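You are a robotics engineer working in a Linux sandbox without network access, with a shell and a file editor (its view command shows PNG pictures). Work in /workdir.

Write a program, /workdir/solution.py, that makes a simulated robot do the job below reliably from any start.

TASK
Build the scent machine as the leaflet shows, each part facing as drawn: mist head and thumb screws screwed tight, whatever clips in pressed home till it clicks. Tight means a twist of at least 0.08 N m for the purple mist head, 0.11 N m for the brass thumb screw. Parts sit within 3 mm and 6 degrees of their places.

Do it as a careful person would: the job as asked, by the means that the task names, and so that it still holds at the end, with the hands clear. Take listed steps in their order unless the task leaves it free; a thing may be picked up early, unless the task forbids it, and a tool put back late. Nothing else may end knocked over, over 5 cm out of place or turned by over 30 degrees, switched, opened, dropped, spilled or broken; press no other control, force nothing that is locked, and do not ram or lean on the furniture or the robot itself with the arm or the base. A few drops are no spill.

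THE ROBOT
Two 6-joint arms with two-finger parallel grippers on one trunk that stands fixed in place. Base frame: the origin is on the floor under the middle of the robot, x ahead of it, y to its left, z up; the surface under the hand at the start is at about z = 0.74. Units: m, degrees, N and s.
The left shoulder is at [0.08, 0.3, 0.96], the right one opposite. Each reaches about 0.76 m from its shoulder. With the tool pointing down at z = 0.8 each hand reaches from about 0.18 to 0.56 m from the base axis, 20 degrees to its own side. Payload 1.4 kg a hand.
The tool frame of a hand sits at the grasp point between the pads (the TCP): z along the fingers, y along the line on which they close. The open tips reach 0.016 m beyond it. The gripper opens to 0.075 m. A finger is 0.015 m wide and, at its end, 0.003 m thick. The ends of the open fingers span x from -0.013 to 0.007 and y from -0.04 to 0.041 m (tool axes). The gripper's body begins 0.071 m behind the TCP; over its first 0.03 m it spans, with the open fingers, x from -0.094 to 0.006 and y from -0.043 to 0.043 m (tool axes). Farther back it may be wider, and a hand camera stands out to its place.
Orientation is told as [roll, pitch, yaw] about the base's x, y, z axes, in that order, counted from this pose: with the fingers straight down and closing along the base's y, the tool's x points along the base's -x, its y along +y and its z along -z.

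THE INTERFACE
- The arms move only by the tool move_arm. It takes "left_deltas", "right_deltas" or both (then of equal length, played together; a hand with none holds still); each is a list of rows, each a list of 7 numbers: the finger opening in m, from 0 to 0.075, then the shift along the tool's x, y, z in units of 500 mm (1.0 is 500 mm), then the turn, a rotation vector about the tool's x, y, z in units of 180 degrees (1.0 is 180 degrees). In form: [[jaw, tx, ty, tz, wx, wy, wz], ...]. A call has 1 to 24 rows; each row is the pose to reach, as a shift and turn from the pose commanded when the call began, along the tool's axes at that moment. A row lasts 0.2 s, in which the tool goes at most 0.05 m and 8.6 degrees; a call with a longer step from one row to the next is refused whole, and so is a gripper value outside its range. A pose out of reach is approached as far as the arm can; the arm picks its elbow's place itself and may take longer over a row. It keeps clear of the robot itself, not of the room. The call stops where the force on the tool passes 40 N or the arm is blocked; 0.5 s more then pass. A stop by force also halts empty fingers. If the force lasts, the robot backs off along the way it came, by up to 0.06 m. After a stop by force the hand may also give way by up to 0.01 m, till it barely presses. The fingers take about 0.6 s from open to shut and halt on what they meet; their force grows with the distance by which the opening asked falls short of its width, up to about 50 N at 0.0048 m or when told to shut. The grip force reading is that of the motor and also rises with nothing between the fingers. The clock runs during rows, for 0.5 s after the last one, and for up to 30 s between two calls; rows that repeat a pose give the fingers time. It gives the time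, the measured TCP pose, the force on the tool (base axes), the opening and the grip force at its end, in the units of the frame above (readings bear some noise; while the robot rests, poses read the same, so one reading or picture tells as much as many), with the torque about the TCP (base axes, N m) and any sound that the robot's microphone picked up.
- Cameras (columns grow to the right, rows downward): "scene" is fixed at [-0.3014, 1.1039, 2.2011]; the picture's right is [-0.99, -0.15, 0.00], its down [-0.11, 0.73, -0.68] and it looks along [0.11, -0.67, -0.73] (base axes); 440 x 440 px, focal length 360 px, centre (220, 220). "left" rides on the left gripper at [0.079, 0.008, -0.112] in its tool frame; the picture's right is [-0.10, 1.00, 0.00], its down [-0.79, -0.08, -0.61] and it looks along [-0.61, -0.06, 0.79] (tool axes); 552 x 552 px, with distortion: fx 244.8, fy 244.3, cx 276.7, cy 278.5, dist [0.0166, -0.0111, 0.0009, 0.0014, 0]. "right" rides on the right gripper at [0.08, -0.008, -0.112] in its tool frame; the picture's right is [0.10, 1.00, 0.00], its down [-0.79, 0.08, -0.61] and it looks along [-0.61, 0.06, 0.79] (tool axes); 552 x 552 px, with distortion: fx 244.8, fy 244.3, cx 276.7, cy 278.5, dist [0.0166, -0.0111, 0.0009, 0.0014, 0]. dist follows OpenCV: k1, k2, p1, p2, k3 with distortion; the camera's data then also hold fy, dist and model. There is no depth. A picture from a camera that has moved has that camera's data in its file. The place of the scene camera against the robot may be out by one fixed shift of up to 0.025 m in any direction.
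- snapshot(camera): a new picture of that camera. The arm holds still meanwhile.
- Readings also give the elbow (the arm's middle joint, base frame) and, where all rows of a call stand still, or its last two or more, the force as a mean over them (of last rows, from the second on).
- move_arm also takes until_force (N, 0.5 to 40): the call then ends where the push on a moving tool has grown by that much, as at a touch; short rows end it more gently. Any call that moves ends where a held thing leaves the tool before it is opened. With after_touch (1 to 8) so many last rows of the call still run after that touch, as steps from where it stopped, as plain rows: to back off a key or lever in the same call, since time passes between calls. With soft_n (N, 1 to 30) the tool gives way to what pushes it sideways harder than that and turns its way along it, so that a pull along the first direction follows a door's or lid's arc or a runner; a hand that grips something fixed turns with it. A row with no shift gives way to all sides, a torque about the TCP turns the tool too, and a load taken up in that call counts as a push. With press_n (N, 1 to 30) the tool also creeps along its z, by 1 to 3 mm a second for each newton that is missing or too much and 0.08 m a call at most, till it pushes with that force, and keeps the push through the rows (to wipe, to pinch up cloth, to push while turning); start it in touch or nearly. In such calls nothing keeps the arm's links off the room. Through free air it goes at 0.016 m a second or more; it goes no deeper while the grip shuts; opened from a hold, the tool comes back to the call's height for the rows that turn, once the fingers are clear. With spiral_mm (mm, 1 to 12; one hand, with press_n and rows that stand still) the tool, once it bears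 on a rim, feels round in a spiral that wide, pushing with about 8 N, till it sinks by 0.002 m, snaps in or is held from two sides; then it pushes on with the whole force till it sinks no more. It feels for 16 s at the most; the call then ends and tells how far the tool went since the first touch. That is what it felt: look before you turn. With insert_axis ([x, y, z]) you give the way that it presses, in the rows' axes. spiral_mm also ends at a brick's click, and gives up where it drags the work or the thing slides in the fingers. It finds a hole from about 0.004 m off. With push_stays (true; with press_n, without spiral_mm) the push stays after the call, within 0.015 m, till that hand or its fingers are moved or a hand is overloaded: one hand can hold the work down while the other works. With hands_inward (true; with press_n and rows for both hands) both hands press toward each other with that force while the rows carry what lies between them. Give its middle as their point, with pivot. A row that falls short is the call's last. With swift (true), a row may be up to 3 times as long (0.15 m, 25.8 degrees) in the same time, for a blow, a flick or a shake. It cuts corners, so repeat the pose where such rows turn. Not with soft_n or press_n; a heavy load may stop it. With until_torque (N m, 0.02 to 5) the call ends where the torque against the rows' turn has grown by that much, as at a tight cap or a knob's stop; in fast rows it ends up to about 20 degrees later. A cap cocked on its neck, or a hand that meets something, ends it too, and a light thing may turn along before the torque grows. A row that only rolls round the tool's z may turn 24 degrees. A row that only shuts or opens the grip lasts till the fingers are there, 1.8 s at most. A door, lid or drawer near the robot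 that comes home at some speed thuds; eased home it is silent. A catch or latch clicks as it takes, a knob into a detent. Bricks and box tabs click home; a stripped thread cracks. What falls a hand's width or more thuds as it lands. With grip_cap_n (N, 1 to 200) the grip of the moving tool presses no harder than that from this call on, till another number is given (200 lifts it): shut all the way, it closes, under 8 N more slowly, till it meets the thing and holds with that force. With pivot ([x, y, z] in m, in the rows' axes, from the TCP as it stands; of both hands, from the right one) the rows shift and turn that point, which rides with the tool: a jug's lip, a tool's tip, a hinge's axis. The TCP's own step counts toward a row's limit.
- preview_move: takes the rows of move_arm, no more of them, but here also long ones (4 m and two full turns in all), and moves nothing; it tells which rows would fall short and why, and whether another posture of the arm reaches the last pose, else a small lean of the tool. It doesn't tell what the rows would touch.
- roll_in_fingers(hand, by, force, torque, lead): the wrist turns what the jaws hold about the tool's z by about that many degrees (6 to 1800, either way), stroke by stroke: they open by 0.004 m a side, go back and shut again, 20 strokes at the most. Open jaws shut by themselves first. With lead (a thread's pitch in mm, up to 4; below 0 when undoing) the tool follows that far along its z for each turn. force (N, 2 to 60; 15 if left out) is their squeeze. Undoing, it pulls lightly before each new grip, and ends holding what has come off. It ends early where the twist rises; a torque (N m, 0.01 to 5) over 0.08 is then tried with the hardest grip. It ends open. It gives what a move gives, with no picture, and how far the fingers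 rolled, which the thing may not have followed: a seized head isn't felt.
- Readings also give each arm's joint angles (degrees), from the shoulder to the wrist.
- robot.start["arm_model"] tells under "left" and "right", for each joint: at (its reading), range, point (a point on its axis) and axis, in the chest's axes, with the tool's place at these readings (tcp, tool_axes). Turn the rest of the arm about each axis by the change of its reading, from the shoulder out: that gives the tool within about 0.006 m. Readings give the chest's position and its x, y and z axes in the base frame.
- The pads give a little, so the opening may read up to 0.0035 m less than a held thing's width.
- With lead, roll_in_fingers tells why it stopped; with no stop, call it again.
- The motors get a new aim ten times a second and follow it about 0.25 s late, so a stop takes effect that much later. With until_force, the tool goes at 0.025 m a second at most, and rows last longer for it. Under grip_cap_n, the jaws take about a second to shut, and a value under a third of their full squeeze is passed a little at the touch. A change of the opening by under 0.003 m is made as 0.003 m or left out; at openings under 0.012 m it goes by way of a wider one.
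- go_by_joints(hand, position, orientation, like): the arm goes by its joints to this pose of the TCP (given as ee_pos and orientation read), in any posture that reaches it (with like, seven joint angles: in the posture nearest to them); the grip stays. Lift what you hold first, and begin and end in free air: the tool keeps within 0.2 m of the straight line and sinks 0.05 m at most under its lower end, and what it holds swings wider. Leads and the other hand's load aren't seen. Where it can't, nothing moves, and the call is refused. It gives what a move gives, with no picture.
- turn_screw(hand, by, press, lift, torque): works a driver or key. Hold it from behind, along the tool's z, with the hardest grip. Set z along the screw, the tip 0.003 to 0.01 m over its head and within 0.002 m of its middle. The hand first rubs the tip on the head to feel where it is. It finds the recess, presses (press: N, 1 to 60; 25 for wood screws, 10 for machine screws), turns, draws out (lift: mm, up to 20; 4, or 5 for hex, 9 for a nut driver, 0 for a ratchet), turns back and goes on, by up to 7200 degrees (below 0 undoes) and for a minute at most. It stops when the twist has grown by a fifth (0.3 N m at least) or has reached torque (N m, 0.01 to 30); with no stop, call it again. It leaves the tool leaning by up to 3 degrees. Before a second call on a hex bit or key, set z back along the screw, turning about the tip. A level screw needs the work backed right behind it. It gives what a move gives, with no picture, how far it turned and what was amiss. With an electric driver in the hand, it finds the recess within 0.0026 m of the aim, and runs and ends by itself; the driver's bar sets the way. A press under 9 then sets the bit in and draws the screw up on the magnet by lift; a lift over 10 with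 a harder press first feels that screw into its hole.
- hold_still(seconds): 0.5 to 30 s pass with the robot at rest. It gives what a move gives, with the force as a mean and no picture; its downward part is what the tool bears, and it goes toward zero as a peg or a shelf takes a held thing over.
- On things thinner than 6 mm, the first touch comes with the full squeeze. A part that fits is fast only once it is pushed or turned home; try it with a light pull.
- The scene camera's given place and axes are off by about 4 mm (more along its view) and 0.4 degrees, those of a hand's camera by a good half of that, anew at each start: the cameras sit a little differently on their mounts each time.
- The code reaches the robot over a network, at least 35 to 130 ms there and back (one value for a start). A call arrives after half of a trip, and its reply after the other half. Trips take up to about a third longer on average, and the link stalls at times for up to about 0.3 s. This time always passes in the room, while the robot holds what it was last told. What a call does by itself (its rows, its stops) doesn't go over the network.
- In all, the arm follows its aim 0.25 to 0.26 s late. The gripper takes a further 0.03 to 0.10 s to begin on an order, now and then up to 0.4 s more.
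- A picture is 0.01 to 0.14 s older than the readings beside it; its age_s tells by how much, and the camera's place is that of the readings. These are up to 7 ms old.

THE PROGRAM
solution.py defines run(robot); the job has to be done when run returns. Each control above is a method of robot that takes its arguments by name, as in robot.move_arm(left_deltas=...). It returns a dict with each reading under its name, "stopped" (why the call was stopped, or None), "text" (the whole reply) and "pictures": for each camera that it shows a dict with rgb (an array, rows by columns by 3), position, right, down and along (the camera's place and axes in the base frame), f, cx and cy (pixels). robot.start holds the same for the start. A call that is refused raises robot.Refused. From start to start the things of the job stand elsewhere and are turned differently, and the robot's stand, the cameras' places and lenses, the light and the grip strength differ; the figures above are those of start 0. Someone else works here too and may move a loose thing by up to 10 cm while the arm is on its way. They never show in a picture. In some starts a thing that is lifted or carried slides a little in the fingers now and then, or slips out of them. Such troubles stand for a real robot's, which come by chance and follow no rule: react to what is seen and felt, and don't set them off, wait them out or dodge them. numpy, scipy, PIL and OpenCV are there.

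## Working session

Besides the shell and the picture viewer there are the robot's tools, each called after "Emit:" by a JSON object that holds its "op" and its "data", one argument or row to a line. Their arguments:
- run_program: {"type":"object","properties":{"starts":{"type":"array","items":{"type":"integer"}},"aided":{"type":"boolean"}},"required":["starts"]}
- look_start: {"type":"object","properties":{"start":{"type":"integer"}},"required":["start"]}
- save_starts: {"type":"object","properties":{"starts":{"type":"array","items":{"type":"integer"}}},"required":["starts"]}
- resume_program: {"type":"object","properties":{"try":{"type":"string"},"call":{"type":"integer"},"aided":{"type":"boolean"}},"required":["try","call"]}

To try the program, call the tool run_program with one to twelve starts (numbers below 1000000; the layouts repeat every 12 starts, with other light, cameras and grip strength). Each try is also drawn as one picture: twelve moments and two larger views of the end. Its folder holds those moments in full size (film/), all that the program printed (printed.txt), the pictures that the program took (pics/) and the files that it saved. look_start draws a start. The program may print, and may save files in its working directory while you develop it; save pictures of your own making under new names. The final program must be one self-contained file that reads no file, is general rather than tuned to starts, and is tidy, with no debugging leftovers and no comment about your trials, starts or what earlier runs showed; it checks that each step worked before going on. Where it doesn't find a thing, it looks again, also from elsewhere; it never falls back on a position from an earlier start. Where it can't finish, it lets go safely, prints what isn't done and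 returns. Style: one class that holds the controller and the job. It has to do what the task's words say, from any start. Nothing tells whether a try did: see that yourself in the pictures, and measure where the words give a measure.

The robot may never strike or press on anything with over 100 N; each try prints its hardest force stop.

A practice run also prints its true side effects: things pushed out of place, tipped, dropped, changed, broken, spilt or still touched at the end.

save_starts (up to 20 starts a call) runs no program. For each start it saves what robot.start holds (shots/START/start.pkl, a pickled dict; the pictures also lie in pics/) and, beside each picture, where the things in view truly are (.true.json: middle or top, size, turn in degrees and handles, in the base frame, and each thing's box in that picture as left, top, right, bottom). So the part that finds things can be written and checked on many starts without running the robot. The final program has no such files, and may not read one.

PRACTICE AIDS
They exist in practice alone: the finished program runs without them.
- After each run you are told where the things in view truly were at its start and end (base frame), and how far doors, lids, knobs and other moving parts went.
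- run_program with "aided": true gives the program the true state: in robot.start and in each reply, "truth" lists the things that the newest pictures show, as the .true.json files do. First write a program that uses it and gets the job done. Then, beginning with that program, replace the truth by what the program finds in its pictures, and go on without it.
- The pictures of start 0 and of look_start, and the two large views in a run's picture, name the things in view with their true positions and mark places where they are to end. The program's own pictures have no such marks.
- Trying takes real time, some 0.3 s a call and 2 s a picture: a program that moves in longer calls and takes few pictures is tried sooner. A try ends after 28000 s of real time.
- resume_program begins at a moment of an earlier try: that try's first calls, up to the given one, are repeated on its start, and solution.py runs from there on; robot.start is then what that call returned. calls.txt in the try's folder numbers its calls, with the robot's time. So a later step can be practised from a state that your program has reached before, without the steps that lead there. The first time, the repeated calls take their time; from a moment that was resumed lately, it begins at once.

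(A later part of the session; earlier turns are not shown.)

```bash
cd /workdir; cat src/r_job.py
```

```text
    # ------------------------------------------------------------ fitting a part

    def plan_return(self, hand, part, first, prices, last):
        """The cheapest way to turn a part by passing it to the other hand and back: its cost, first grasp and passes."""
        grasps = grasps_of(part.kind)
        fingers = grasps.poses[:, :3, 2]
        untried = prices + 2 * (fingers @ fingers[[first.argmin(), last.argmin()]].T).max(1)
        for _ in range(16):
            away = np.add(*apart(grasps.poses, grasps.poses[untried.argmin()]))
            between = np.where(away < 12, prices, np.inf)
            back = self.plan_handover(OTHER[hand], part, grasps, between, last)
            between = np.where(np.arange(len(prices)) == (back and back.first), 0, np.inf)
            out = back and self.plan_handover(hand, part, grasps, first, between)
            if out:
                return out.cost + back.cost + 2 * HANDOVER_PRICE, hand, out.first, [prices + away / 3, last], None
            untried[away < 25] = np.inf
        return np.inf, hand, 0, None, None

    def plan_relay(self, hand, part, first, last):
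        """Ways to stand a part where the other hand can take it: for each, its cost, first grasp and spot."""
        for *spot, _ in self.free_spots(part, [370, 0], 25)[:10]:
            T = at(*spot) @ at(z=-part.shape.corners[:, 2].min()) @ ROUND
            down, up = (prices + self.offers(h, part, T, [(8, 0), (4, 0.8)], upright=3).cost
                        for h, prices in ((hand, first), (OTHER[hand], last)))
            yield down.min() + up.min() + RELAY_PRICE, hand, down.argmin(), None, T

    def plan_install(self, part, step, shake):
        """The cheapest way to get a part into its place: the hand that takes it, its grasp, and the passes.

        Each pass to the other hand is given by the prices of that hand's grasps. The passes are
        None where the part is only taken up, to be laid down, on that spot if one is given, and taken anew.
        """
        def cheapest():
            return min(plans, key=lambda plan: plan[0])

        grasps, turns, lifts = grasps_of(part.kind), part.turns, np.unique([0, step.drop])
        prices = grasps.prices + shake * self.rng.random(len(grasps.prices))
        goals = (at(z=lifts)[:, None] @ self.chassis.T @ step.place @ turns).reshape(-1, 4, 4)
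        early = np.repeat(lifts > 0, len(turns)) * (1.8 if step.pushes else 0.3)
        there = {hand: self.offers(hand, part, goals, [(4, 0), (2, 0.5)], early, 1 + 10 * step.twist, rise=step.rim + 38)
                 for hand in SIDE}
        last = {hand: prices + there[hand].cost for hand in SIDE}
        for bold in (False, True):
            here, plans = self.ways_to_take(part, bold), []
            first = {hand: prices + here[hand].cost + np.maximum(here[hand].cost - 6, 0) for hand in SIDE}
            for hand in SIDE:
                direct = first[hand] + there[hand].cost
                plans.append((direct.min(), hand, direct.argmin(), [], None))
                plans.append((first[hand].min() + 20, hand, first[hand].argmin(), None, None))
            for hand in SIDE if part.kind in STUBBY and part.T[2, 2] > 0.9 else ():
                if first[hand].min() + last[OTHER[hand]].min() + RELAY_PRICE < cheapest()[0]:
                    plans += self.plan_relay(hand, part, first[hand], last[OTHER[hand]])
            for hand in SIDE if part.kind not in HEAVY else ():
                if first[hand].min() + last[OTHER[hand]].min() + HANDOVER_PRICE < cheapest()[0]:
                    passing = self.plan_handover(hand, part, grasps, first[hand], last[OTHER[hand]])
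                    if passing:
                        plans.append((passing.cost + HANDOVER_PRICE, hand, passing.first, [last[OTHER[hand]]], None))
                if first[hand].min() + last[hand].min() + 3 * HANDOVER_PRICE < cheapest()[0]:
                    plans.append(self.plan_return(hand, part, first[hand], prices, last[hand]))
            cost, hand, g, passes, spot = cheapest()
            if cost < 8:
                break
        self.note("plan", part.kind, cost, "bold" * bold, hand, passes and len(passes) if spot is None else spot[0, :2, 3], grasps.widths[g], grasps.poses[g][:3, 3], "tilts", slope(-here[hand].tool[g][:3, 2]), slope(-there[hand].tool[g][:3, 2]), "z", there[hand].pose[g][2, 3], [round(p[0], 1) for p in plans])  #DBG
        return SimpleNamespace(cost=cost, hand=hand, g=g, passes=passes, spot=spot, here=here[hand], there=there,
                               stand=self.chassis.T)

    def install(self, part, step, shake):
        """Picks a part up, passes it from hand to hand if need be, and lowers it into its place."""
        plan = self.plan_install(part, step, shake)
        hand, g, drift = plan.hand, plan.g, np.eye(4)
        if not np.isfinite(plan.cost):
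            self.make_room(part)
            raise Trouble("there was no way to take the " + part.kind)
        if part is self.cover and plan.passes is not None:  # once it is held, the cover hides the chassis
            self.travel(hand, at(z=45) @ plan.there[hand].tool[g], JAW_OPEN)
            self.register(hand, 5)
            self.register(hand)
            drift = self.drift[hand]
        self.pick(hand, part, plan.here, g)
        if plan.passes is None:
            self.put_down(hand, plan.spot)
            raise Trouble("the %s has to be taken in another way" % part.kind)
        for prices in plan.passes:
            g, hand = self.hand_over(hand, part, prices), OTHER[hand]
        place = inv(plan.stand) @ plan.there[hand].pose[g]
        place[2, 3], part.turned = step.place[2, 3], 0.0
        self.seat(hand, part, step, place, plan.there[hand].jaw[g], drift)

    def seat(self, hand, part, step, place, jaw, drift):
        """Brings the held part over its place on the chassis, feels it in, pushes it home if it clips and lets go."""
        def over(lift):
            return at(z=lift) @ self.chassis.T @ place @ inv(part.grip)

        def look(doubt):
            self.check_held(hand, self.view_from(hand) if part is self.cover else self.register(hand, doubt))

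        def fits_at(lift):
            T = at(z=lift) @ self.chassis.T @ place @ part.turns @ inv(part.grip)
            return np.isfinite(self.strain(hand, T, step.rim, 0) + crowding(self.room(), T, part.width, 2))

        def come_over():
            self.travel(hand, over(step.rim + 32))
            self.drift[hand] = drift
            look(5)

        come_over()
        aside, pushes = np.zeros(2), 0
        for attempt in range(max(5, step.pushes)):
            fitting = fits_at(step.drop + 3)
            if not fitting.any():
                raise Trouble("the %s cannot be put in as it is held" % part.kind)
            if not fitting[0]:
                place = place @ min(part.turns[fitting], key=lambda turn: apart(turn, np.eye(4))[1])
                come_over()
            self.steer(hand, over(step.rim + 10))
            for _ in range(2):
                look(1)
                self.settle(hand, at(*aside) @ over(step.rim + 5), 0.6, 5)
            self.true(part.kind)  #DBG
            if step.kind == "screw":
                self.touch_beside(hand, part, step)
                self.settle(hand, at(*aside) @ over(step.rim + 4), 0.6, 5)
                self.true(part.kind)  #DBG
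            grip = part.grip
            went_in = self.edge_in(hand, part, step, place) if step.tip else self.feel_in(hand, part, step)
            if went_in and step.kind == "mist head":
                self.stir(hand, part)
            if went_in and pushes < step.pushes and fits_at(1)[0]:
                went_in, pushes = self.push_home(hand, part.grip[:3, 3]), pushes + 1
            if went_in and (self.clicks or self.in_line(hand, part, step, place, attempt < 3)):
                self.let_go(hand, jaw)
                return
            self.relax(hand)
            self.lift_out(hand, step.rim + 20 - self.lift_of(hand, step))
            look(4)
            # Where the rim has tipped the part in the fingers, the next try goes toward its lower side.
            tipped = step_between(self.tool(hand) @ grip, part.T)[3:5]
            aside = tipped[::-1] * [1, -1] if norm(tipped) > 4 else self.rng.normal(size=2) * (attempt > 0)
            aside = min(1.2 + 0.3 * attempt, 2.1) * unit(aside)
        part.misfits = part.kind == "wheel" and not pushes
        raise Trouble("the %s does not go in" % part.kind)

    def in_line(self, hand, part, step, place, by_sight):
        """Whether the held part has gone down in its place, and not beside it or askew."""
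        goal = self.chassis.T @ place
        off = step_between(goal, self.tool(hand) @ part.grip)
        if by_sight and part is not self.cover:
            view = self.view_from(hand)
            fit = self.see_held(hand, view, False)
            self.picture(view, part, fit.T, "line")  #DBG
            off = step_between(goal, fit.T) if fit.slid else off
        self.note("in line", part.kind, off)  #DBG
        return norm(off[:2]) < 6.5 and off[2] < max(step.rest, step.drop) + 7 and norm(off[3:5]) < 12

    def lift_of(self, hand, step):
        """How far the held part is above its place."""
        self.note("lift", step_between(self.chassis.T @ step.place, self.tool(hand) @ self.held[hand].grip)[:3])  #DBG
        return (self.tool(hand) @ self.held[hand].grip)[2, 3] - step.place[2, 3]

    def gauge(self, hand, part, step):
        """Corrects the grip on a part that bears on its rim, along the line of sight: the camera judges distance worst."""
        sight = unit(self.mount[hand][:3, 3] - part.grip[:3, 3])
        error = np.clip(step.rim - self.lift_of(hand, step), -5, 5) * (self.tool(hand)[2, :3] @ sight)
        part.grip, part.gripped = (at(*error * sight) @ grip for grip in (part.grip, part.gripped))

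    def touch_beside(self, hand, part, step):
        """Touches the cover beside a hole with the held part, to learn at what height the hole begins."""
        start = at(*9 * unit((self.chassis.T - part.T)[:2, 3])) @ self.tool(hand)
        self.steer(hand, start)
        self.touch_down(hand)
        self.gauge(hand, part, step)
        self.drift[hand] = at(z=step.rim - self.lift_of(hand, step)) @ self.drift[hand]
        self.relax(hand)
        self.slide(hand, at(z=6) @ self.tool(hand), 3.0)

    def feel_in(self, hand, part, step):
        """Lowers the held part onto its peg or into its hole, feeling round if need be; tells whether it went in."""
        low = max(step.rest, step.drop)
        for _ in range(3):
            self.touch_down(hand)
            self.bear_down(hand, self.tool(hand), 7, part.grip[:3, 3])
            if self.clicks or self.lift_of(hand, step) < step.rest + 0.2 * min(step.rim - step.rest, 13):
                return True
            down = -self.tool(hand)[2, :3]
            self.send(hand, np.array([self.aim[hand]] * 6), press_n=7, spiral_mm=6, insert_axis=down.tolist())
            sank, lift = self.reading["stopped"], self.lift_of(hand, step)
            self.relax(hand)
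            if not sank or lift < low + 5:
                return lift < low + (5 if sank else 0.3 * min(step.rim - low, 13))
        return False

    def stir(self, hand, part):
        """Moves the held part round as it bears down, so that it does not stay perched on the rim of a neck."""
        angles = np.radians(np.arange(1, 49) * 22.5)
        radii = 7 * np.sqrt(np.abs(np.sin(angles / 6)))
        self.lean(hand, at(radii * np.cos(angles), radii * np.sin(angles)) @ self.tool(hand), 5, part.grip[:3, 3])

    def edge_in(self, hand, part, step, place):
        """Lowers the held part into its pocket, one end first where it meets the rim; tells whether it went in."""
        low = max(step.rest, step.drop) + 2 * (part is self.cover)
        self.touch_down(hand)
        lift = self.lift_of(hand, step)
        if self.clicks or lift < low + 0.25 * min(step.rim - low, 13):
            return True
        if part is not self.cover:
            self.gauge(hand, part, step)
        low += min(0.4 * (step.rim - low), 4.5)
        for _ in range(3):
            before = self.lift_of(hand, step)
            self.dip_and_slide(hand, part, place, step.tip)
            self.touch_down(hand)
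            lift = self.lift_of(hand, step)
            if self.clicks or lift < low or lift > before - 5:
                break
        return self.clicks or lift < low

    def dip_and_slide(self, hand, part, place, tip):
        """Tips the held part, sweeps its low end sideways till that dips in, slides it up to the end and levels it."""
        def end_at(side):
            corners = apply(place, part.shape.corners)
            return at(side * (side * corners[:, 0]).max(), place[1, 3], corners[:, 2].min())

        def poses(side, along, across, swivel, tip, lift=0.0):
            end, middle = end_at(side), at(*place[:3, 3])
            lift += (self.tool(hand) @ part.grip @ inv(place) @ end - end)[2, 3]
            return (self.chassis.T @ at(inward * side * along, across, lift) @ end @ about("y", side * tip) @ inv(end)
                    @ middle @ about("z", swivel) @ inv(middle) @ place @ inv(part.grip))

        def price(side):
            T = poses(side, np.array([-short, 2]), 0, 0, tip)
            hemmed_in = np.minimum(crowding(self.room(), T, part.width), 4)
            return (self.strain(hand, T, 10, 0) + hemmed_in).max() + 1.5 * self.rng.random()

        def wave(count, rows):
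            return np.sin(2 * np.pi * count * np.arange(1, rows + 1) / rows)

        inward, short, far = (-1, 6, 9) if part is self.cover else (1, 4.5, 14)  # the tool trails by much of that
        side = min((-1, 1), key=price)
        point = (part.grip @ inv(place) @ end_at(side))[:3, 3]
        start = poses(side, -short, 0, 0, tip, 5)
        self.slide(hand, at(z=5) @ self.tool(hand), 4.0)
        self.steer(hand, start, 3.0)
        self.settle(hand, start, 1.0, 2)
        self.touch_down(hand)
        self.note("dip", side, step_between(self.chassis.T @ place, self.tool(hand) @ part.grip))  #DBG
        for along, across, swivel, tips, force in (
                (-short, wave(1.5, 71) * np.linspace(short + 6, short, 71), 0, tip, 4),
                (np.linspace(-short, far, 23), 3 * wave(3, 23), 1.5 * wave(2, 23), tip, 3),
                (np.linspace(far, far - 5, 23), 3 * wave(3, 23), 1.5 * wave(2, 23), np.linspace(tip, 0, 23), 3)):
            self.lean(hand, poses(side, along, across, swivel, tips), force, point)
            self.note("slid", step_between(self.chassis.T @ place, self.tool(hand) @ part.grip))  #DBG
        self.relax(hand)

    def push_home(self, hand, point):
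        """Pushes down ever harder till there is a click, unless the tool slides off; tells whether it clicked."""
        start = self.tool(hand)
        for force in (13, 19, 25, 31):
            if self.clicks or apart(start, self.tool(hand))[0] > 14:
                break
            try:
                self.bear_down(hand, start, force, point)
            except Trouble:  # the robot ends a push that it takes for a collision
                self.relax(hand)
                break
        return self.clicks > 0

    def is_in(self, part, step):
        """Looks from two sides whether a part sits in its place, and notes it if so."""
        part.place = None
        if part.T is None or norm((part.T - self.chassis.T @ step.place)[:2, 3]) > 15:
            return False
        places = step.place @ SYMMETRY[part.kind]
        place = places[apart(self.chassis.T @ places, part.T)[1].argmin()]
        hand, views = min(SIDE, key=self.parked.get), []
        for _ in range(2):
            T = self.viewpoint(hand, (self.chassis.T @ place)[:3, 3] + [0, 0, 6 + 45 * (part is self.cover)], views, 140, part)
            if T is not None:
                self.travel(hand, T, JAW_OPEN)
            before = self.chassis.T
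            view = self.view_from(hand) if part is self.cover else self.register(hand, 3)
            for earlier in views:
                earlier.T = self.chassis.T @ inv(before) @ earlier.T
            views.append(view)
        goal = self.chassis.T @ place
        fits = [self.judge(part, views, at(z=lift) @ goal, spread([1.5, 1.5, 2.5], 3))
                for lift in np.arange(0, min(step.rim, 16) + 1, 3.5)]
        if part is not self.cover:
            tipped = [nudged(goal, [0, 0, 5, *tip, 0]) for tip in ((12, 0), (-12, 0), (0, 12), (0, -12))]
            if part.kind in ("fan", "filter"):  # these may stand on a corner in their slots
                cornered = step.place @ at([5, -5, 0], 0, 7) @ about("y", [-30, 30, 45]) @ inv(step.place)
                tipped += list(self.chassis.T @ cornered @ place)
            askew = [self.judge(part, views, T, spread(3, 5)) for T in tipped]
            for fit in *askew, self.refit(part, views, at(z=4) @ goal, spread(3, 8)):
                fit.merit -= 0.04
                fits.append(fit)
        fit = max(fits, key=lambda fit: fit.merit)
        off, part.T = step_between(goal, fit.T), fit.T
        if len(part.turns) > 8:
            axis = goal[:3, 0 if part.kind == "cell" else 2]
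            off[3:] -= axis * (axis @ off[3:])
        self.note("is_in", part.kind, fit.merit, fit.support, off)  #DBG
        self.true(part.kind)  #DBG
        for view in views: self.picture(view, part, fit.T, "in")  #DBG
        shift, turn, lift = (6, 2, 8) if part is self.cover else (3, 7, step.rest + 2.5)
        if fit.merit > 0.5 and norm(off[:2]) < shift and norm(off[3:]) < turn and off[2] < lift:
            part.T, part.place, part.lift = goal, place, off[2]
        return part.place is not None

    def point_at(self, part, T):
        """Brings a hand's shut fingertips over the origin of T, on top of a part; gives it and its pose from T."""
        yaw, pitch, spin = (a.ravel() for a in np.meshgrid(np.arange(0, 360, 15), (0, 15, 30, -15, 42, 54), (0, 90, -90)))
        tips = at(np.where(spin, 1, np.where(pitch > 0, 3, -1)), 0, -16)
        poses = about("z", yaw) @ about("y", -pitch) @ DOWN @ about("z", spin) @ tips
        T, across = T @ poses, 2 * np.abs(poses[:, 0, 0]) * (part.kind in ("cell", "card"))
        price = (crowding(self.room(part), at(z=2) @ T, 0) + across + np.abs(pitch) / 20 + np.abs(spin) / 30
                 + 0.3 * self.rng.random(len(T)))
        cost = {hand: price + self.strain(hand, T) + self.parked[hand]
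                + np.abs(self.reach(hand, T)[0] - self.joints(hand)).max(1) / 200 for hand in SIDE}
        hand = min(SIDE, key=lambda hand: cost[hand].min())
        if not np.isfinite(cost[hand].min()):
            raise Trouble("the fingertips cannot get at the " + part.kind)
        self.set_jaw(hand, 0, grip_cap_n=15)
        self.travel(hand, at(z=25) @ T[cost[hand].argmin()])
        return hand, poses[cost[hand].argmin()]

    def drag(self, part):
        """Draws a part that cannot be taken where it lies toward the open, with the fingertips on top of it."""
        points = apply(part.T, hull_points(part.kind))
        ways = np.linspace(0, 35, 16)[:, None, None] * ROUND[:, :3, 0]
        room = distance_transform_edt(self.table & (self.room(part)[1] < points[:, 2].min() + 4))
        ends = points + ways[:, :, None]
        gain = np.minimum(height(room, ends), 30) - norm(ends[..., :2] - [420, 0], axis=-1) / 4
        top = at(*part.T[:2, 3], height(widened(relief_of([part]), 3), part.T[:3, 3]))
        hand, pose = self.point_at(part, top)
        self.look(hand, part)
        self.settle(hand, at(z=5) @ top @ pose, 1.0, 4)
        self.touch_down(hand)
        way = at(*ways[:, gain.mean((0, 2)).argmax()].T)
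        self.lean(hand, way @ self.tool(hand), 3, np.array([0, 0, 16.0]))
        part.T = way[-3] @ part.T
        self.relax(hand)
        self.slide(hand, at(z=30) @ self.tool(hand))

    def make_room(self, part):
        """Sets aside a loose part that hems this one in, or else draws this one toward the open."""
        for other in self.others(part, *self.large.values()):
            if other.place is None and apart(other.T, part.T)[0] < other.shape.radius + part.shape.radius + 40:
                T, other.T = other.T, None
                helps = any(np.isfinite(ways.cost).any() for ways in self.ways_to_take(part, True).values())
                other.T = T
                self.note("neighbour", other.kind, helps)  #DBG
                if self.rng.random() < (0.85 if helps else 0.2):
                    return self.set_aside(other)
        return self.drag(part)

    def press(self, part):
        """Presses a part home with the shut fingertips, till it clicks."""
        top = at(*part.place[:2, 3], apply(part.place, part.shape.corners)[:, 2].max() + max(part.lift, 0))
        hand, pose = self.point_at(part, self.chassis.T @ top)
        pose = top @ pose
        self.register(hand, 4)
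        self.steer(hand, at(z=9) @ self.chassis.T @ pose)
        self.register(hand)
        self.settle(hand, at(z=5) @ self.chassis.T @ pose, 0.8, 5)
        self.touch_down(hand)
        self.note("touched", step_between(self.chassis.T @ pose, self.tool(hand)))  #DBG
        if (self.tool(hand) - self.chassis.T @ pose)[2, 3] > -12:
            self.push_home(hand, np.array([0, 0, 16.0]))
        self.relax(hand)
        self.slide(hand, at(z=25) @ self.tool(hand))
        if not self.clicks:
            raise Trouble("the %s did not click" % part.kind)

    def twist(self, hand, part, angles, torque):
        """Turns a gripped part clockwise through these angles; tells whether that much torque stopped it."""
        self.relax(hand)
        start = self.tool(hand)
        axis = at(*apply(start, np.array([[PAD, 0, 12]]))[0])
        poses = at(z=-np.minimum(angles / 7.5, 4)) @ axis @ about("z", -angles) @ inv(axis) @ start
        self.send(hand, self.command(hand, poses), until_torque=torque)
        stopped = "torque" in (self.reading["stopped"] or "")
        part.turned += apart(start, self.tool(hand))[1]
        self.note("turned", apart(start, self.tool(hand))[1], self.tool(hand)[2, 3] - part.T[2, 3], self.reading[hand + "_torque"])  #DBG
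        self.relax(hand)
        return stopped

    def tighten(self, part, step):
        """Screws a part in, half a turn at a time, till it holds more than its twist in two grips running.

        Far from the shoulder, the hand leans. A part that is all the way down, and still lets the
        hand go round, slips in the fingers, which takes more than its twist too.
        """
        def arc(hand, lean):
            T = at(*part.T[:3, 3] + [0, 0, z - 12]) @ about("z", -np.arange(0, 720, 7.5)) @ DOWN
            T = T @ about("y", -lean) @ at(-PAD, 0, -12)
            q, spare = self.reach(hand, T)
            runs = np.array([np.cumprod(spare[k:k + 24] > 5).sum() for k in range(48)])
            k = np.argmax(runs - np.abs(SIDE[hand] * q[:48, 5] - 88) / 1000)
            return T[k:k + runs[k]], runs[k] - lean / 3 + np.min(spare[k:k + max(runs[k], 1)], initial=16) / 4

        z, width, force = KNURLS[part.kind]
        hand, lean = max(product(SIDE, (0, 6, 12)), key=lambda way: arc(*way)[1])
        T, stopped, firm = arc(hand, lean)[0], False, 0
        self.note("arc", hand, lean, len(T), [round(arc(hand, a)[1], 1) for a in (0, 6, 12)])  #DBG
        if len(T) < 7:
            raise Trouble("the %s is too far off to be turned" % part.kind)
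        self.travel(hand, at(z=25) @ T[0], width + 14)
        self.register(hand, 5)
        for _ in range(int(step.thread / 7.5 / (len(T) - 1)) + 10):
            self.register(hand)
            T, to_go = arc(hand, lean)[0], step.thread - part.turned
            if len(T) < 6:
                break
            self.steer(hand, T[0], 3)
            self.settle(hand, T[0], 1.0)
            self.shut(hand, part, width, force)
            # The joints' friction may stop a brisk stroke, so only slow ones count as a test.
            slow = stopped or -70 < to_go < 35
            angles = np.arange(1, 25) * 1.5 if slow else np.arange(1, len(T)) * 7.5
            angles = angles[slow | (to_go < 0) | (angles < to_go - 15)]
            stopped = self.twist(hand, part, angles, (1.8 if slow else 1.15) * step.twist)
            firm = firm + 1 if slow and stopped else 0
            self.set_jaw(hand, width + 14)
            if firm == 2 or part.turned > step.thread + 400:
                break
            self.play(hand, self.command(hand, at(z=3) @ T[apart(T, self.tool(hand))[1].argmin()::-1]))
        self.slide(hand, at(z=30) @ self.tool(hand))
        beyond = part.turned - step.thread
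        if not (self.is_in(part, step) and part.lift < (2 if beyond > -60 else 0.3) and (firm == 2 or beyond > 400)):
            raise Trouble("the %s is not tight" % part.kind)

    # ------------------------------------------------------------ the job

    def next_part(self, kind):
        """A loose part of this kind, freshly located; of several, the least tried, and then the highest."""
        if kind == "cover":
            self.locate_large(self.cover)
            return self.cover
        loose = [part for part in self.parts if part.kind == kind and part.place is None]
        part = min(loose, key=lambda part: (np.inf, 0) if part.T is None else (
            len(part.tries) * (beside_chassis(self.chassis.T, part) > 0), -part.T[2, 3]))
        self.locate(part)
        if kind in ("strap", "wheel") and part.misfits:  # these go on one way up only
            part.T, part.misfits = part.T @ OVER[1], 0
        part.tries.append(part.T)
        return part

    def complete(self, step):
        """Carries out one step of the leaflet, starting over from what is seen whenever something goes wrong."""
        part, presses = None, 0
        for attempt in range(24):
            try:
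                if attempt:
                    self.recover()
                if part and self.is_in(part, step) and presses > 1 and (part.lift > 2 or step.kind == "strap"):
                    part.place, part.misfits = None, part.lift <= 2
                if part is None or part.place is None:
                    part, presses = self.next_part(step.kind), 0
                    self.install(part, step, 0.4 * min(attempt, 6))
                    if not self.is_in(part, step):
                        raise Trouble("the %s does not sit in its place" % step.kind)
                if step.clips and not self.clicks:
                    presses += 1
                    self.press(part)
                if step.twist:
                    self.tighten(part, step)
                return
            except MISHAPS as trouble:
                self.note("TROUBLE", trouble, "" if isinstance(trouble, Trouble) else "EXC " + __import__("traceback").format_exc()[-700:])  #DBG
                if any(other.misses > 4 for other in self.parts):
                    raise
                print("Starting over, since %s." % trouble)
        raise Trouble("the %s could not be fitted" % step.kind)

    def prepare(self):
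        """Takes stock and, if it can, brings the chassis within easy reach."""
        self.take_stock()
        for attempt in range(3):
            try:
                if attempt:
                    self.recover()
                return self.bring_chassis()
            except MISHAPS as trouble:
                self.note("TROUBLE", trouble)  #DBG
                print("Starting over, since %s." % trouble)
        self.recover()

    def stand_clear(self):
        """Takes both hands away from the work, empty."""
        for attempt in range(3):
            try:
                if attempt or any(self.held.values()):
                    self.machine_known = True
                    self.recover()
                for hand in sorted(SIDE, key=self.parked.get):
                    self.park(hand)
                return
            except MISHAPS as trouble:
                print("Standing clear again, since %s." % trouble)

    def build(self):
        todo = list(STEPS)
        try:
            self.prepare()
            while todo:
                self.complete(todo[0])
                todo.pop(0)
            print("The scent machine is built.")
        except MISHAPS as trouble:
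            print("Giving up, since %s. Not done: %s." % (trouble, ", ".join(step.kind for step in todo)))
        self.stand_clear()


def run(robot):
    ScentMachineBuilder(robot).build()
```

```bash
cd /workdir; cat src/a_geom.py src/m_class.py; cat dev/devrun.py
```

```text
"""Builds the scent machine with two arms, guided by the hand cameras.

Lengths are in mm and angles in degrees, in the robot's base axes with the table top at z = 0.
Poses are 4x4 matrices; most helpers also take stacks of them.
"""
from functools import lru_cache, partial
from itertools import islice, product
from types import SimpleNamespace

import cv2
import numpy as np
from numpy.linalg import inv, norm
from scipy.ndimage import distance_transform_edt
from scipy.optimize import least_squares
from scipy.spatial.transform import Rotation

# ---------------------------------------------------------------- rigid motions


def at(x=0.0, y=0.0, z=0.0):
    """A pure shift."""
    p = np.stack(np.broadcast_arrays(x, y, z), -1)
    T = np.zeros(p.shape[:-1] + (4, 4)) + np.eye(4)
    T[..., :3, 3] = p
    return T


def about(axis, degrees):
    """A pure turn about the x, y or z axis."""
    a, k = np.radians(degrees), "xyz".index(axis)
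    i, j = (k + 1) % 3, (k + 2) % 3
    T = np.zeros(np.shape(a) + (4, 4)) + np.eye(4)
    T[..., i, i] = T[..., j, j] = np.cos(a)
    T[..., j, i], T[..., i, j] = np.sin(a), -np.sin(a)
    return T


def apply(T, points):
    return points @ np.swapaxes(T[..., :3, :3], -1, -2) + T[..., None, :3, 3]


def nudged(T, step):
    """T shifted by step[:3] and turned about its own origin by the rotation vector step[3:]."""
    step = np.asarray(step, float)
    turn = Rotation.from_rotvec(step[..., 3:].reshape(-1, 3), degrees=True).as_matrix()
    out = at(*np.moveaxis(T[..., :3, 3] + step[..., :3], -1, 0))
    out[..., :3, :3] = turn.reshape(step.shape[:-1] + (3, 3)) @ T[..., :3, :3]
    return out


def step_between(A, B):
    """The step with which nudged() takes A to B."""
    turn = B[..., :3, :3] @ np.swapaxes(A[..., :3, :3], -1, -2)
    w = Rotation.from_matrix(turn.reshape(-1, 3, 3)).as_rotvec(degrees=True)
    return np.concatenate([B[..., :3, 3] - A[..., :3, 3], w.reshape(turn.shape[:-1])], -1)


def apart(A, B):
    """Distance and angle between two poses."""
    step = step_between(A, B)
    return norm(step[..., :3], axis=-1), norm(step[..., 3:], axis=-1)


def unit(v):
    return v / (norm(v, axis=-1, keepdims=True) + 1e-12)


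def slope(v):
    """The angle of a unit vector from straight up."""
    return np.degrees(np.arccos(np.clip(v[..., 2], -1, 1)))


def levelled(T, z):
    """T set upright at the height z."""
    return at(T[0, 3], T[1, 3], z) @ about("z", np.degrees(np.arctan2(T[1, 0], T[0, 0])))


def spread(shift, turn):
    """A pose covariance from standard deviations (numbers, or one for each axis)."""
    return np.diag(np.r_[np.ones(3) * shift, np.ones(3) * turn] ** 2)


def carried(cov, T, point):
    """The covariance of the pose T, given in its own axes, as it bears on something fixed to T at that point."""
    lever = np.eye(6)
    lever[:3, 3:] = np.radians(np.cross(point - T[:3, 3], np.eye(3)))
    lever = lever @ np.kron(np.eye(2), T[:3, :3])
    return lever @ cov @ lever.T


# ---------------------------------------------------------------- the arms

SIDE = {"left": 1.0, "right": -1.0}
OTHER = {"left": "right", "right": "left"}
TABLE_HEIGHT = 740.0
DOWN = about("y", 180)
JOINT_MIN = np.array([-148.0, -88, 26, -87, 3, -117])
JOINT_MAX = np.array([173.0, 118, 143, 87, 177, 117])  # with the elbow folded farther, the hand meets the body
SHOULDER_X, SHOULDER_Y, SHOULDER_Z, SHOULDER_OUT = 60.0, 300.0, 220.0, 20.0
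UPPER_ARM, FOREARM, FOREARM_RISE, WRIST = 264.0, 245.0, 60.0, 74.0
WRIST_TO_TCP = np.array([44.0, 0.0, 166.3])
JOINT_STIFFNESS = np.array([80.0, 80, 80, 11, 11, 11])  # N m for each radian


def forward(hand, q):
    """The tool pose for six joint angles."""
    s = SIDE[hand]
    q1, q2, q3, q4, q5, q6 = np.moveaxis(np.asarray(q, float), -1, 0)
    return (at(SHOULDER_X, s * SHOULDER_Y, SHOULDER_Z) @ about("z", -s * q1) @ at(SHOULDER_OUT)
            @ about("y", q2) @ at(z=UPPER_ARM) @ about("y", q3 - 90) @ at(FOREARM, 0, FOREARM_RISE)
            @ about("y", q4 - 90) @ at(z=-WRIST) @ about("x", s * (q5 - 90)) @ about("z", s * q6)
            @ DOWN @ at(*WRIST_TO_TCP))


def inverse(hand, T, least_bend=0.0):
    """Joint angles for a tool pose, and the room left to the limits (below 0: out of reach)."""
    s, R = SIDE[hand], T[..., :3, :3]
    wrist = T[..., :3, 3] - R @ WRIST_TO_TCP - [SHOULDER_X, s * SHOULDER_Y, SHOULDER_Z]
    heading = np.arctan2(wrist[..., 1], wrist[..., 0])
    c, n = np.cos(heading), np.sin(heading)

    def in_arm_plane(v):
        return v[..., 0] * c + v[..., 1] * n, v[..., 1] * c - v[..., 0] * n, v[..., 2]

    out, left, up = in_arm_plane(R[..., 2])
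    roll, pitch = np.arcsin(np.clip(left, -1, 1)), np.arctan2(-out, -up)
    cp, sp = np.cos(pitch), np.sin(pitch)
    out, left, up = in_arm_plane(-R[..., 0])
    spin = np.arctan2(left * np.cos(roll) + (out * sp + up * cp) * np.sin(roll), out * cp - up * sp)
    reach = np.hypot(wrist[..., 0], wrist[..., 1]) - SHOULDER_OUT + WRIST * sp
    height = wrist[..., 2] + WRIST * cp
    lower, span = np.hypot(FOREARM, FOREARM_RISE), np.hypot(reach, height)
    bend = np.arccos(np.clip((span ** 2 - UPPER_ARM ** 2 - lower ** 2) / (2 * UPPER_ARM * lower),
                             -1, np.cos(np.radians(least_bend))))
    q2 = np.arctan2(reach, height) - np.arctan2(lower * np.sin(bend), UPPER_ARM + lower * np.cos(bend))
    q3 = bend + np.arctan2(FOREARM_RISE, FOREARM)
    q = np.degrees(np.stack([-s * heading, q2, q3, pitch + np.pi - q2 - q3, np.pi / 2 + s * roll, s * spin], -1))
    return q, np.minimum(np.minimum(q - JOINT_MIN, JOINT_MAX - q).min(-1), UPPER_ARM + lower - span)


def nearest_joints(hand, T):
    """Joint angles within the limits that bring the tool to T, or near it with the elbow still bent."""
    return np.clip(inverse(hand, T, 14)[0], JOINT_MIN, JOINT_MAX)


def joint_give(hand, q, point):
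    """How far the soft joints give for each newton with which a point, given in the tool's axes, bears down."""
    z = apply(forward(hand, q + 0.01 * np.eye(7, 6)), point[None])[:, 0, 2]
    levers = np.degrees((z[6] - z[:6]) / 0.01) / 1000
    return np.degrees(levers / JOINT_STIFFNESS)


def joint_errors(errors, q):
    """What the joint readings miss: an offset each, and the give of the arm under its own weight."""
    upper = np.sin(np.radians(q[..., 1]))
    lower = np.sin(np.radians(q[..., 1] + q[..., 2] - 10))
    tool = np.sin(np.radians(q[..., 1] + q[..., 2] + q[..., 3]))
    load = np.stack([upper + 0.6 * lower + 0.25 * tool, lower + 0.4 * tool, tool], -1)
    out = errors[:6] + 0 * q
    out[..., 1:4] += errors[6:9] * load
    return out


def true_pose(hand, errors, q):
    """Where the tool truly is. errors: 6 joint offsets, 3 gives, the arm's shift, the fingers' nudge."""
    return at(*errors[9:12]) @ forward(hand, q + joint_errors(errors, q)) @ nudged(np.eye(4), errors[12:])


def joints_for(hand, errors, T):
    """The joint readings at which the tool is truly at T, and the room left to the limits."""
    q, room = inverse(hand, at(*-errors[9:12]) @ T @ inv(nudged(np.eye(4), errors[12:])))
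    q = q - joint_errors(errors, q - errors[:6])
    return q, np.minimum(room, np.minimum(q - JOINT_MIN, JOINT_MAX - q).min(-1))


# ---------------------------------------------------------------- solids made of convex pieces


def prism(low, high, colour, sharp=True, rims=True):
    """A convex piece between two rings of corners, both counter-clockwise seen from the second."""
    return SimpleNamespace(corners=np.array([low, high], float), colour=colour, sharp=sharp, rims=rims, depth=0)


def rectangle(x0, x1, y0, y1, z):
    return [(x0, y0, z), (x1, y0, z), (x1, y1, z), (x0, y1, z)]


def box(length, width, z0, z1, colour, x=0.0, y=0.0):
    sides = x - length / 2, x + length / 2, y - width / 2, y + width / 2
    return prism(rectangle(*sides, z0), rectangle(*sides, z1), colour)


def cylinder(diameter, z0, z1, colour, x=0.0, y=0.0, top=None):
    a = np.radians(np.arange(0, 360, 18) + 9)
    rings = [np.c_[x + 0.504 * d * np.cos(a), y + 0.504 * d * np.sin(a), 0 * a + z]
             for d, z in ((diameter, z0), (top or diameter, z1))]
    return prism(*rings, colour, sharp=False)


def disc(diameter, z, colour, x=0.0, y=0.0):
    """A round mark or hole on an upper face."""
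    return cylinder(diameter, z - 0.8, z + 0.1, colour, x, y)


def patch(length, width, z, colour, x=0.0, y=0.0):
    """A square-cornered mark or pocket on an upper face."""
    return box(length, width, z - 0.8, z + 0.1, colour, x, y)


def pocket(mark, depth):
    """Makes a mark the mouth of a pocket."""
    mark.depth = depth
    return mark


def placed(T, pieces):
    return [prism(*apply(T, p.corners), p.colour, p.sharp, p.rims) for p in pieces]


def solid(pieces, spacing=1.5):
    """Bounding planes and edge samples of a union of convex pieces."""
    planes, edges, count, faces = [], [], 0, 2 + max(piece.corners.shape[1] for piece in pieces)
    for piece in pieces:
        low, high = piece.corners
        n = len(low)
        ring, on = np.arange(n), (np.arange(n) + 1) % n
        side = unit(np.cross(low[on] - low, high - low))
        up = np.tile(unit(np.cross(low[1] - low[0], low[2] - low[1])), (n, 1))
        normals = np.r_[side, up[:1], -up[:1]]
        planes.append(np.resize(np.c_[normals, (normals * np.r_[low, high[:1], low[:1]]).sum(1)], (faces, 4)))
        kinds = [(on, on + n, side, side[on], (piece.sharp, False))]
        if piece.rims:
            kinds += [(ring, on, side, -up, (True, True)), (ring + n, on + n, side, up, (True, True))]
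        edges += [np.c_[a + count, b + count, n1, n2, np.tile(flags, (n, 1))] for a, b, n1, n2, flags in kinds]
        count += 2 * n
    corners, edges = np.concatenate([p.corners.reshape(-1, 3) for p in pieces]), np.concatenate(edges)
    length = norm(corners[edges[:, 1].astype(int)] - corners[edges[:, 0].astype(int)], axis=1)
    repeats = np.ceil(length / spacing).astype(int) * (length > 1 - 0.4 * edges[:, 9])
    share = np.concatenate([(np.arange(k) + 0.5) / k for k in repeats if k])
    edges, length = np.repeat(edges, repeats, 0), np.repeat(length / np.maximum(repeats, 1), repeats)
    ends = edges[:, :2].astype(int)
    along = corners[ends[:, 1]] - corners[ends[:, 0]]
    points = corners[ends[:, 0]] + share[:, None] * along
    centres = np.array([p.corners.mean((0, 1)) for p in pieces])
    shape = SimpleNamespace(pieces=pieces, planes=np.array(planes), corners=corners, centres=centres,
                            radii=np.array([norm(p.corners - c, axis=2).max() for p, c in zip(pieces, centres)]),
                            radius=norm(corners, axis=1).max(), templates=None)
    keep = depth_in(shape, points) < 0.3
    shape.points, shape.tangents, shape.lengths = points[keep], unit(along[keep]), length[keep]
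    shape.normals, shape.sharp = edges[keep, 2:8].reshape(-1, 2, 3), edges[keep, 8] > 0
    shape.ends, shape.share = ends[keep], share[keep]  #DBG
    return shape


def depth_in(shape, points):
    """How deep each point lies in a solid; below 0 it is at least that far outside."""
    flat = points.reshape(-1, 3)
    depth = [(planes[:, 3] - flat @ planes[:, :3].T).min(1) for planes in shape.planes]
    return np.max(depth, 0).reshape(points.shape[:-1])


def cast(shape, origins, rays):
    """How far each ray runs till it enters a solid, and which piece it meets there."""
    origins = np.broadcast_to(origins, rays.shape)
    along = rays @ shape.centres.T - (rays * origins).sum(1)[:, None]
    away = (shape.centres ** 2).sum(1) - 2 * origins @ shape.centres.T + (origins ** 2).sum(1)[:, None]
    i, k = np.nonzero(away - along ** 2 < shape.radii ** 2)
    planes = shape.planes[k]
    gap = planes[..., 3] - 0.05 - np.einsum("ijk,ik->ij", planes[..., :3], origins[i])
    rate = np.einsum("ijk,ik->ij", planes[..., :3], rays[i]) + 1e-12
    enter = np.where(rate < 0, gap / rate, 0).max(1)
    hit = enter < np.where(rate > 0, gap / rate, np.inf).min(1)
    run = np.full(along.shape, np.inf)
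    run[i[hit], k[hit]] = enter[hit]
    return run.min(1), run.argmin(1)


def skin(pieces, spacing):
    """Points strewn over the faces of some pieces."""
    points = []
    for piece in pieces:
        low, high = piece.corners
        rings = list(np.linspace(low, high, int(norm(high - low, axis=1).max() / spacing) + 2))
        for cap in piece.corners if piece.rims else ():
            rings += list(np.linspace(cap, cap * 0 + cap.mean(0), int(norm(cap.std(0)) / spacing) + 2)[1:])
        for ring in rings:
            for a, b in zip(ring, np.roll(ring, -1, 0)):
                points += list(np.linspace(a, b, int(norm(b - a) / spacing) + 1, endpoint=False))
    points = np.array(points)
    return points[np.unique(np.round(points / (0.6 * spacing)), axis=0, return_index=True)[1]]


# ---------------------------------------------------------------- the controller and the job


# Poses for a first look, as x, y (to the hand's own side), z, yaw and pitch.
OVERVIEW = [(370, 470, 220, 10, 20), (470, 380, 200, 75, 10), (545, 320, 190, 0, 25), (380, 290, 235, 0, 15),
            (450, 280, 200, -75, 10), (500, 90, 200, -15, 22), (370, 120, 215, -25, 12), (420, 110, 170, -70, 30)]
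WHOLE_TABLE = [(x, y) for x in (375, 505, 635) for y in np.arange(-585, 600, 130)]
HEADROOM = 55  # kept free on the way, for parts that lie where they are not expected


def hand_pose(hand, x, y, z, yaw, pitch):
    return at(x, SIDE[hand] * y, z) @ about("z", SIDE[hand] * yaw) @ about("y", -pitch) @ DOWN


def parking_pose(hand):
    return hand_pose(hand, 220, 430, 260, 20, 0)


def thing_of(kind):
    """T is a thing's pose, if known, place its pose on the chassis once it is in, and tries where it was reached for."""
    return SimpleNamespace(kind=kind, shape=SHAPES[kind], turns=SYMMETRY.get(kind), T=None, place=None, tries=[],
                           misses=0, misfits=0, turned=0.0)


class Trouble(Exception):
    """A step did not work out."""


MISHAPS = Trouble, ArithmeticError, LookupError, ValueError  # the others come from pictures that make no sense


class ScentMachineBuilder:
    """Finds the parts with the hand cameras and puts the machine together."""

    def __init__(self, robot):
        self.robot, self.reading = robot, robot.start
        self.rng = np.random.default_rng(0)
        self.errors = {hand: np.zeros(18) for hand in SIDE}
        self.drift = {hand: np.eye(4) for hand in SIDE}  # what the last picture showed beyond the errors
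        self.sag = {hand: np.zeros(6) for hand in SIDE}  # how far the joints give under a heavy load
        self.gain = {hand: np.ones(3) for hand in SIDE}
        self.aim = {hand: self.read_pose(hand) for hand in SIDE}  # the pose last commanded
        self.jaw = {hand: JAW_OPEN for hand in SIDE}
        self.mount = {}
        for hand in SIDE:
            picture = robot.start["pictures"][hand]
            camera = at(*(1000 * np.array(picture["position"]) - [0, 0, TABLE_HEIGHT]))
            axes = np.array([picture["right"], picture["down"], picture["along"]])
            camera[:3, :3] = Rotation.from_matrix(axes.T).as_matrix()
            self.mount[hand] = inv(self.aim[hand]) @ camera
        self.held, self.parked, self.together = dict.fromkeys(SIDE), dict.fromkeys(SIDE, False), False
        self.large = {kind: thing_of(kind) for kind in ("chassis", "cover", "fittings tray", "parts tray", "leaflet")}
        self.parts = [thing_of(step.kind) for step in STEPS if step.kind != "cover"]
        self.chassis, self.cover = self.large["chassis"], self.large["cover"]
        self.chassis.place, self.stand = np.eye(4), np.eye(4)
        self.marks = []  # the things by which the cameras find their places
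        self.table, self.last_room, self.machine_known, self.clicks = None, (None, None), True, 0

    # ------------------------------------------------------------ readings

    def read_pose(self, hand):
        T = at(*(1000 * np.array(self.reading[hand + "_ee_pos"]) - [0, 0, TABLE_HEIGHT]))
        T[:3, :3] = Rotation.from_euler("xyz", self.reading[hand + "_orientation"], degrees=True).as_matrix()
        return T @ DOWN

    def joints(self, hand):
        return inverse(hand, self.read_pose(hand))[0]

    def tool(self, hand):
        return self.drift[hand] @ true_pose(hand, self.errors[hand], self.joints(hand))

    def opening(self, hand):
        return 1000 * self.reading[hand + "_gripper_width"]

"""development wrapper: logs calls, records pictures, checkpoints"""
import os;os.environ['OMP_NUM_THREADS']='1';os.environ['OPENBLAS_NUM_THREADS']='1'
import sys,pickle,time,traceback,shutil,zlib;sys.path.insert(0,'/workdir/dev')
import main
from main import *
cv2.setNumThreads(1);main.print=lambda *a:None
np.set_printoptions(precision=2,suppress=True,linewidth=200,legacy='1.25')
def fmt(w): return ' '.join('%.2f'%x if isinstance(x,float) else str(x) for x in w).replace('array','')
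class Spy:
    def __init__(s,robot,n=0):s.r=robot;s.n=n;s.start=robot.start;s.Refused=robot.Refused;s.log=open('log.txt','a',buffering=1);s.t0=time.time();s.truth=None;s.seen={}
    def __getattr__(s,k):
        def f(**a):
            s.n+=1;r=getattr(s.r,k)(**a)
            if r.get('truth'):
                s.truth=r['truth']
                for t in s.truth:s.seen[t['name'],tuple(np.round(np.array(t['centre'])*100))]=t
            if k!='snapshot':
                h=a.get('hand') or ('left' if 'left_deltas' in a else 'right')
                extra=[l for l in r['text'].split('\n') if not l.startswith(('clock','left_','right_','chest')) and ('joints allow' not in l or 'reach' in l)]
                s.log.write('#%d t%.0f %s %s %s F%s w%.1f g%.0f %s\n'%(s.n,r['clock'],k,h[0],{x:(len(y) if 'deltas' in x else y) for x,y in a.items() if x not in('hand','insert_axis','position','orientation','like')},r[h+'_force'],r[h+'_gripper_width']*1e3,r[h+'_grip_force'],' | '.join(extra).replace('; the commanded pose is now the measured one','').replace('tool went since the first touch','went')))
            return r
        return f
class Dev(ScentMachineBuilder):
    def note(s,*w):s.robot.log.write('  '+fmt(w)+'\n')
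    def snap(s,hand):
        v=super().snap(hand);v.n=s.robot.n;s.note('snap #%d'%v.n,hand);return v
    def picture(s,view,part,T,label):
        import off
        r=min(max(part.shape.radius*1.4,35),130);os.makedirs('c',exist_ok=True)
        cv2.imwrite('c/%04d_%s.png'%(view.n,label),off.crop(view,T[:3,3],r,[(part.shape,T)],300,'%d %s %s'%(view.n,label,part.kind),s.others(part)))
    def true(s,*kinds):
        from truth import short
        L=[(short(t['name']),np.array(t['centre'])*1e3-[0,0,740],t['yaw'],t['tilt']) for t in s.robot.truth or []]
        C=[at(p[0],p[1],0)@about('z',y) for n,p,y,t in L if n=='chassis']
        for n,p,y,t in L:
            if n in kinds and (n!='cell' or p[2]>24 or len(kinds)>1):
                if C and n!='chassis' and norm(p[:2]-C[0][:2,3])<135:s.note('TRUE(ch)',n,apply(inv(C[0]),p[None])[0],'yaw %.0f tilt %.1f'%((y-step_between(np.eye(4),C[0])[5]+180)%360-180,t))
                elif n=='chassis' or not C:s.note('TRUE',n,p,'yaw %.0f tilt %.1f'%(y,t))
    def save(s,tag):
        d={k:v for k,v in vars(s).items() if k not in('robot','last_room','views') or k=='views' and tag=='stock'};d['reading']={k:v for k,v in s.reading.items() if k!='pictures'}
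        A=[*s.large.values(),*s.parts];d['truth']=getattr(s.robot,'seen',None)
        for t in A:t.shape=None
        open('ck_%s.pkl'%tag,'wb').write(zlib.compress(pickle.dumps((s.robot.n,d)),1))
        for t in A:t.shape=SHAPES[t.kind]
        s.note('CHECKPOINT',tag,'call',s.robot.n,'clock %.0f real %.0f cpu %.0f'%(s.reading['clock'],time.time()-s.robot.t0,time.process_time()))
    def complete(s,step):
        k=[x is step for x in STEPS].index(True);s.save('s%d'%k);s.note('STEP',k,step.kind);super().complete(step);s.note('DONE',k,step.kind)
    def go(s,first=0,last=99):
        try:
            if first<0:s.prepare()
            for step in STEPS[max(first,0):last]:s.complete(step)
            s.save('end');s.stand_clear()
        except Exception:s.note('EXC',traceback.format_exc()[-900:]);s.stand_clear()
def restore(path,robot=None):
    n,d=pickle.loads(zlib.decompress(open(path,'rb').read()));b=Dev.__new__(Dev);vars(b).update(d);b.last_room=(None,None)
    for t in [*b.large.values(),*b.parts]:
        t.shape=SHAPES[t.kind]
        vars(t).setdefault('turned',0.);vars(t).setdefault('misses',0);vars(t).setdefault('touched',False);vars(t).setdefault('unseen',0)
    if robot:b.robot=Spy(robot,n)
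    else:b.note=b.picture=lambda *w:None
    return b
```

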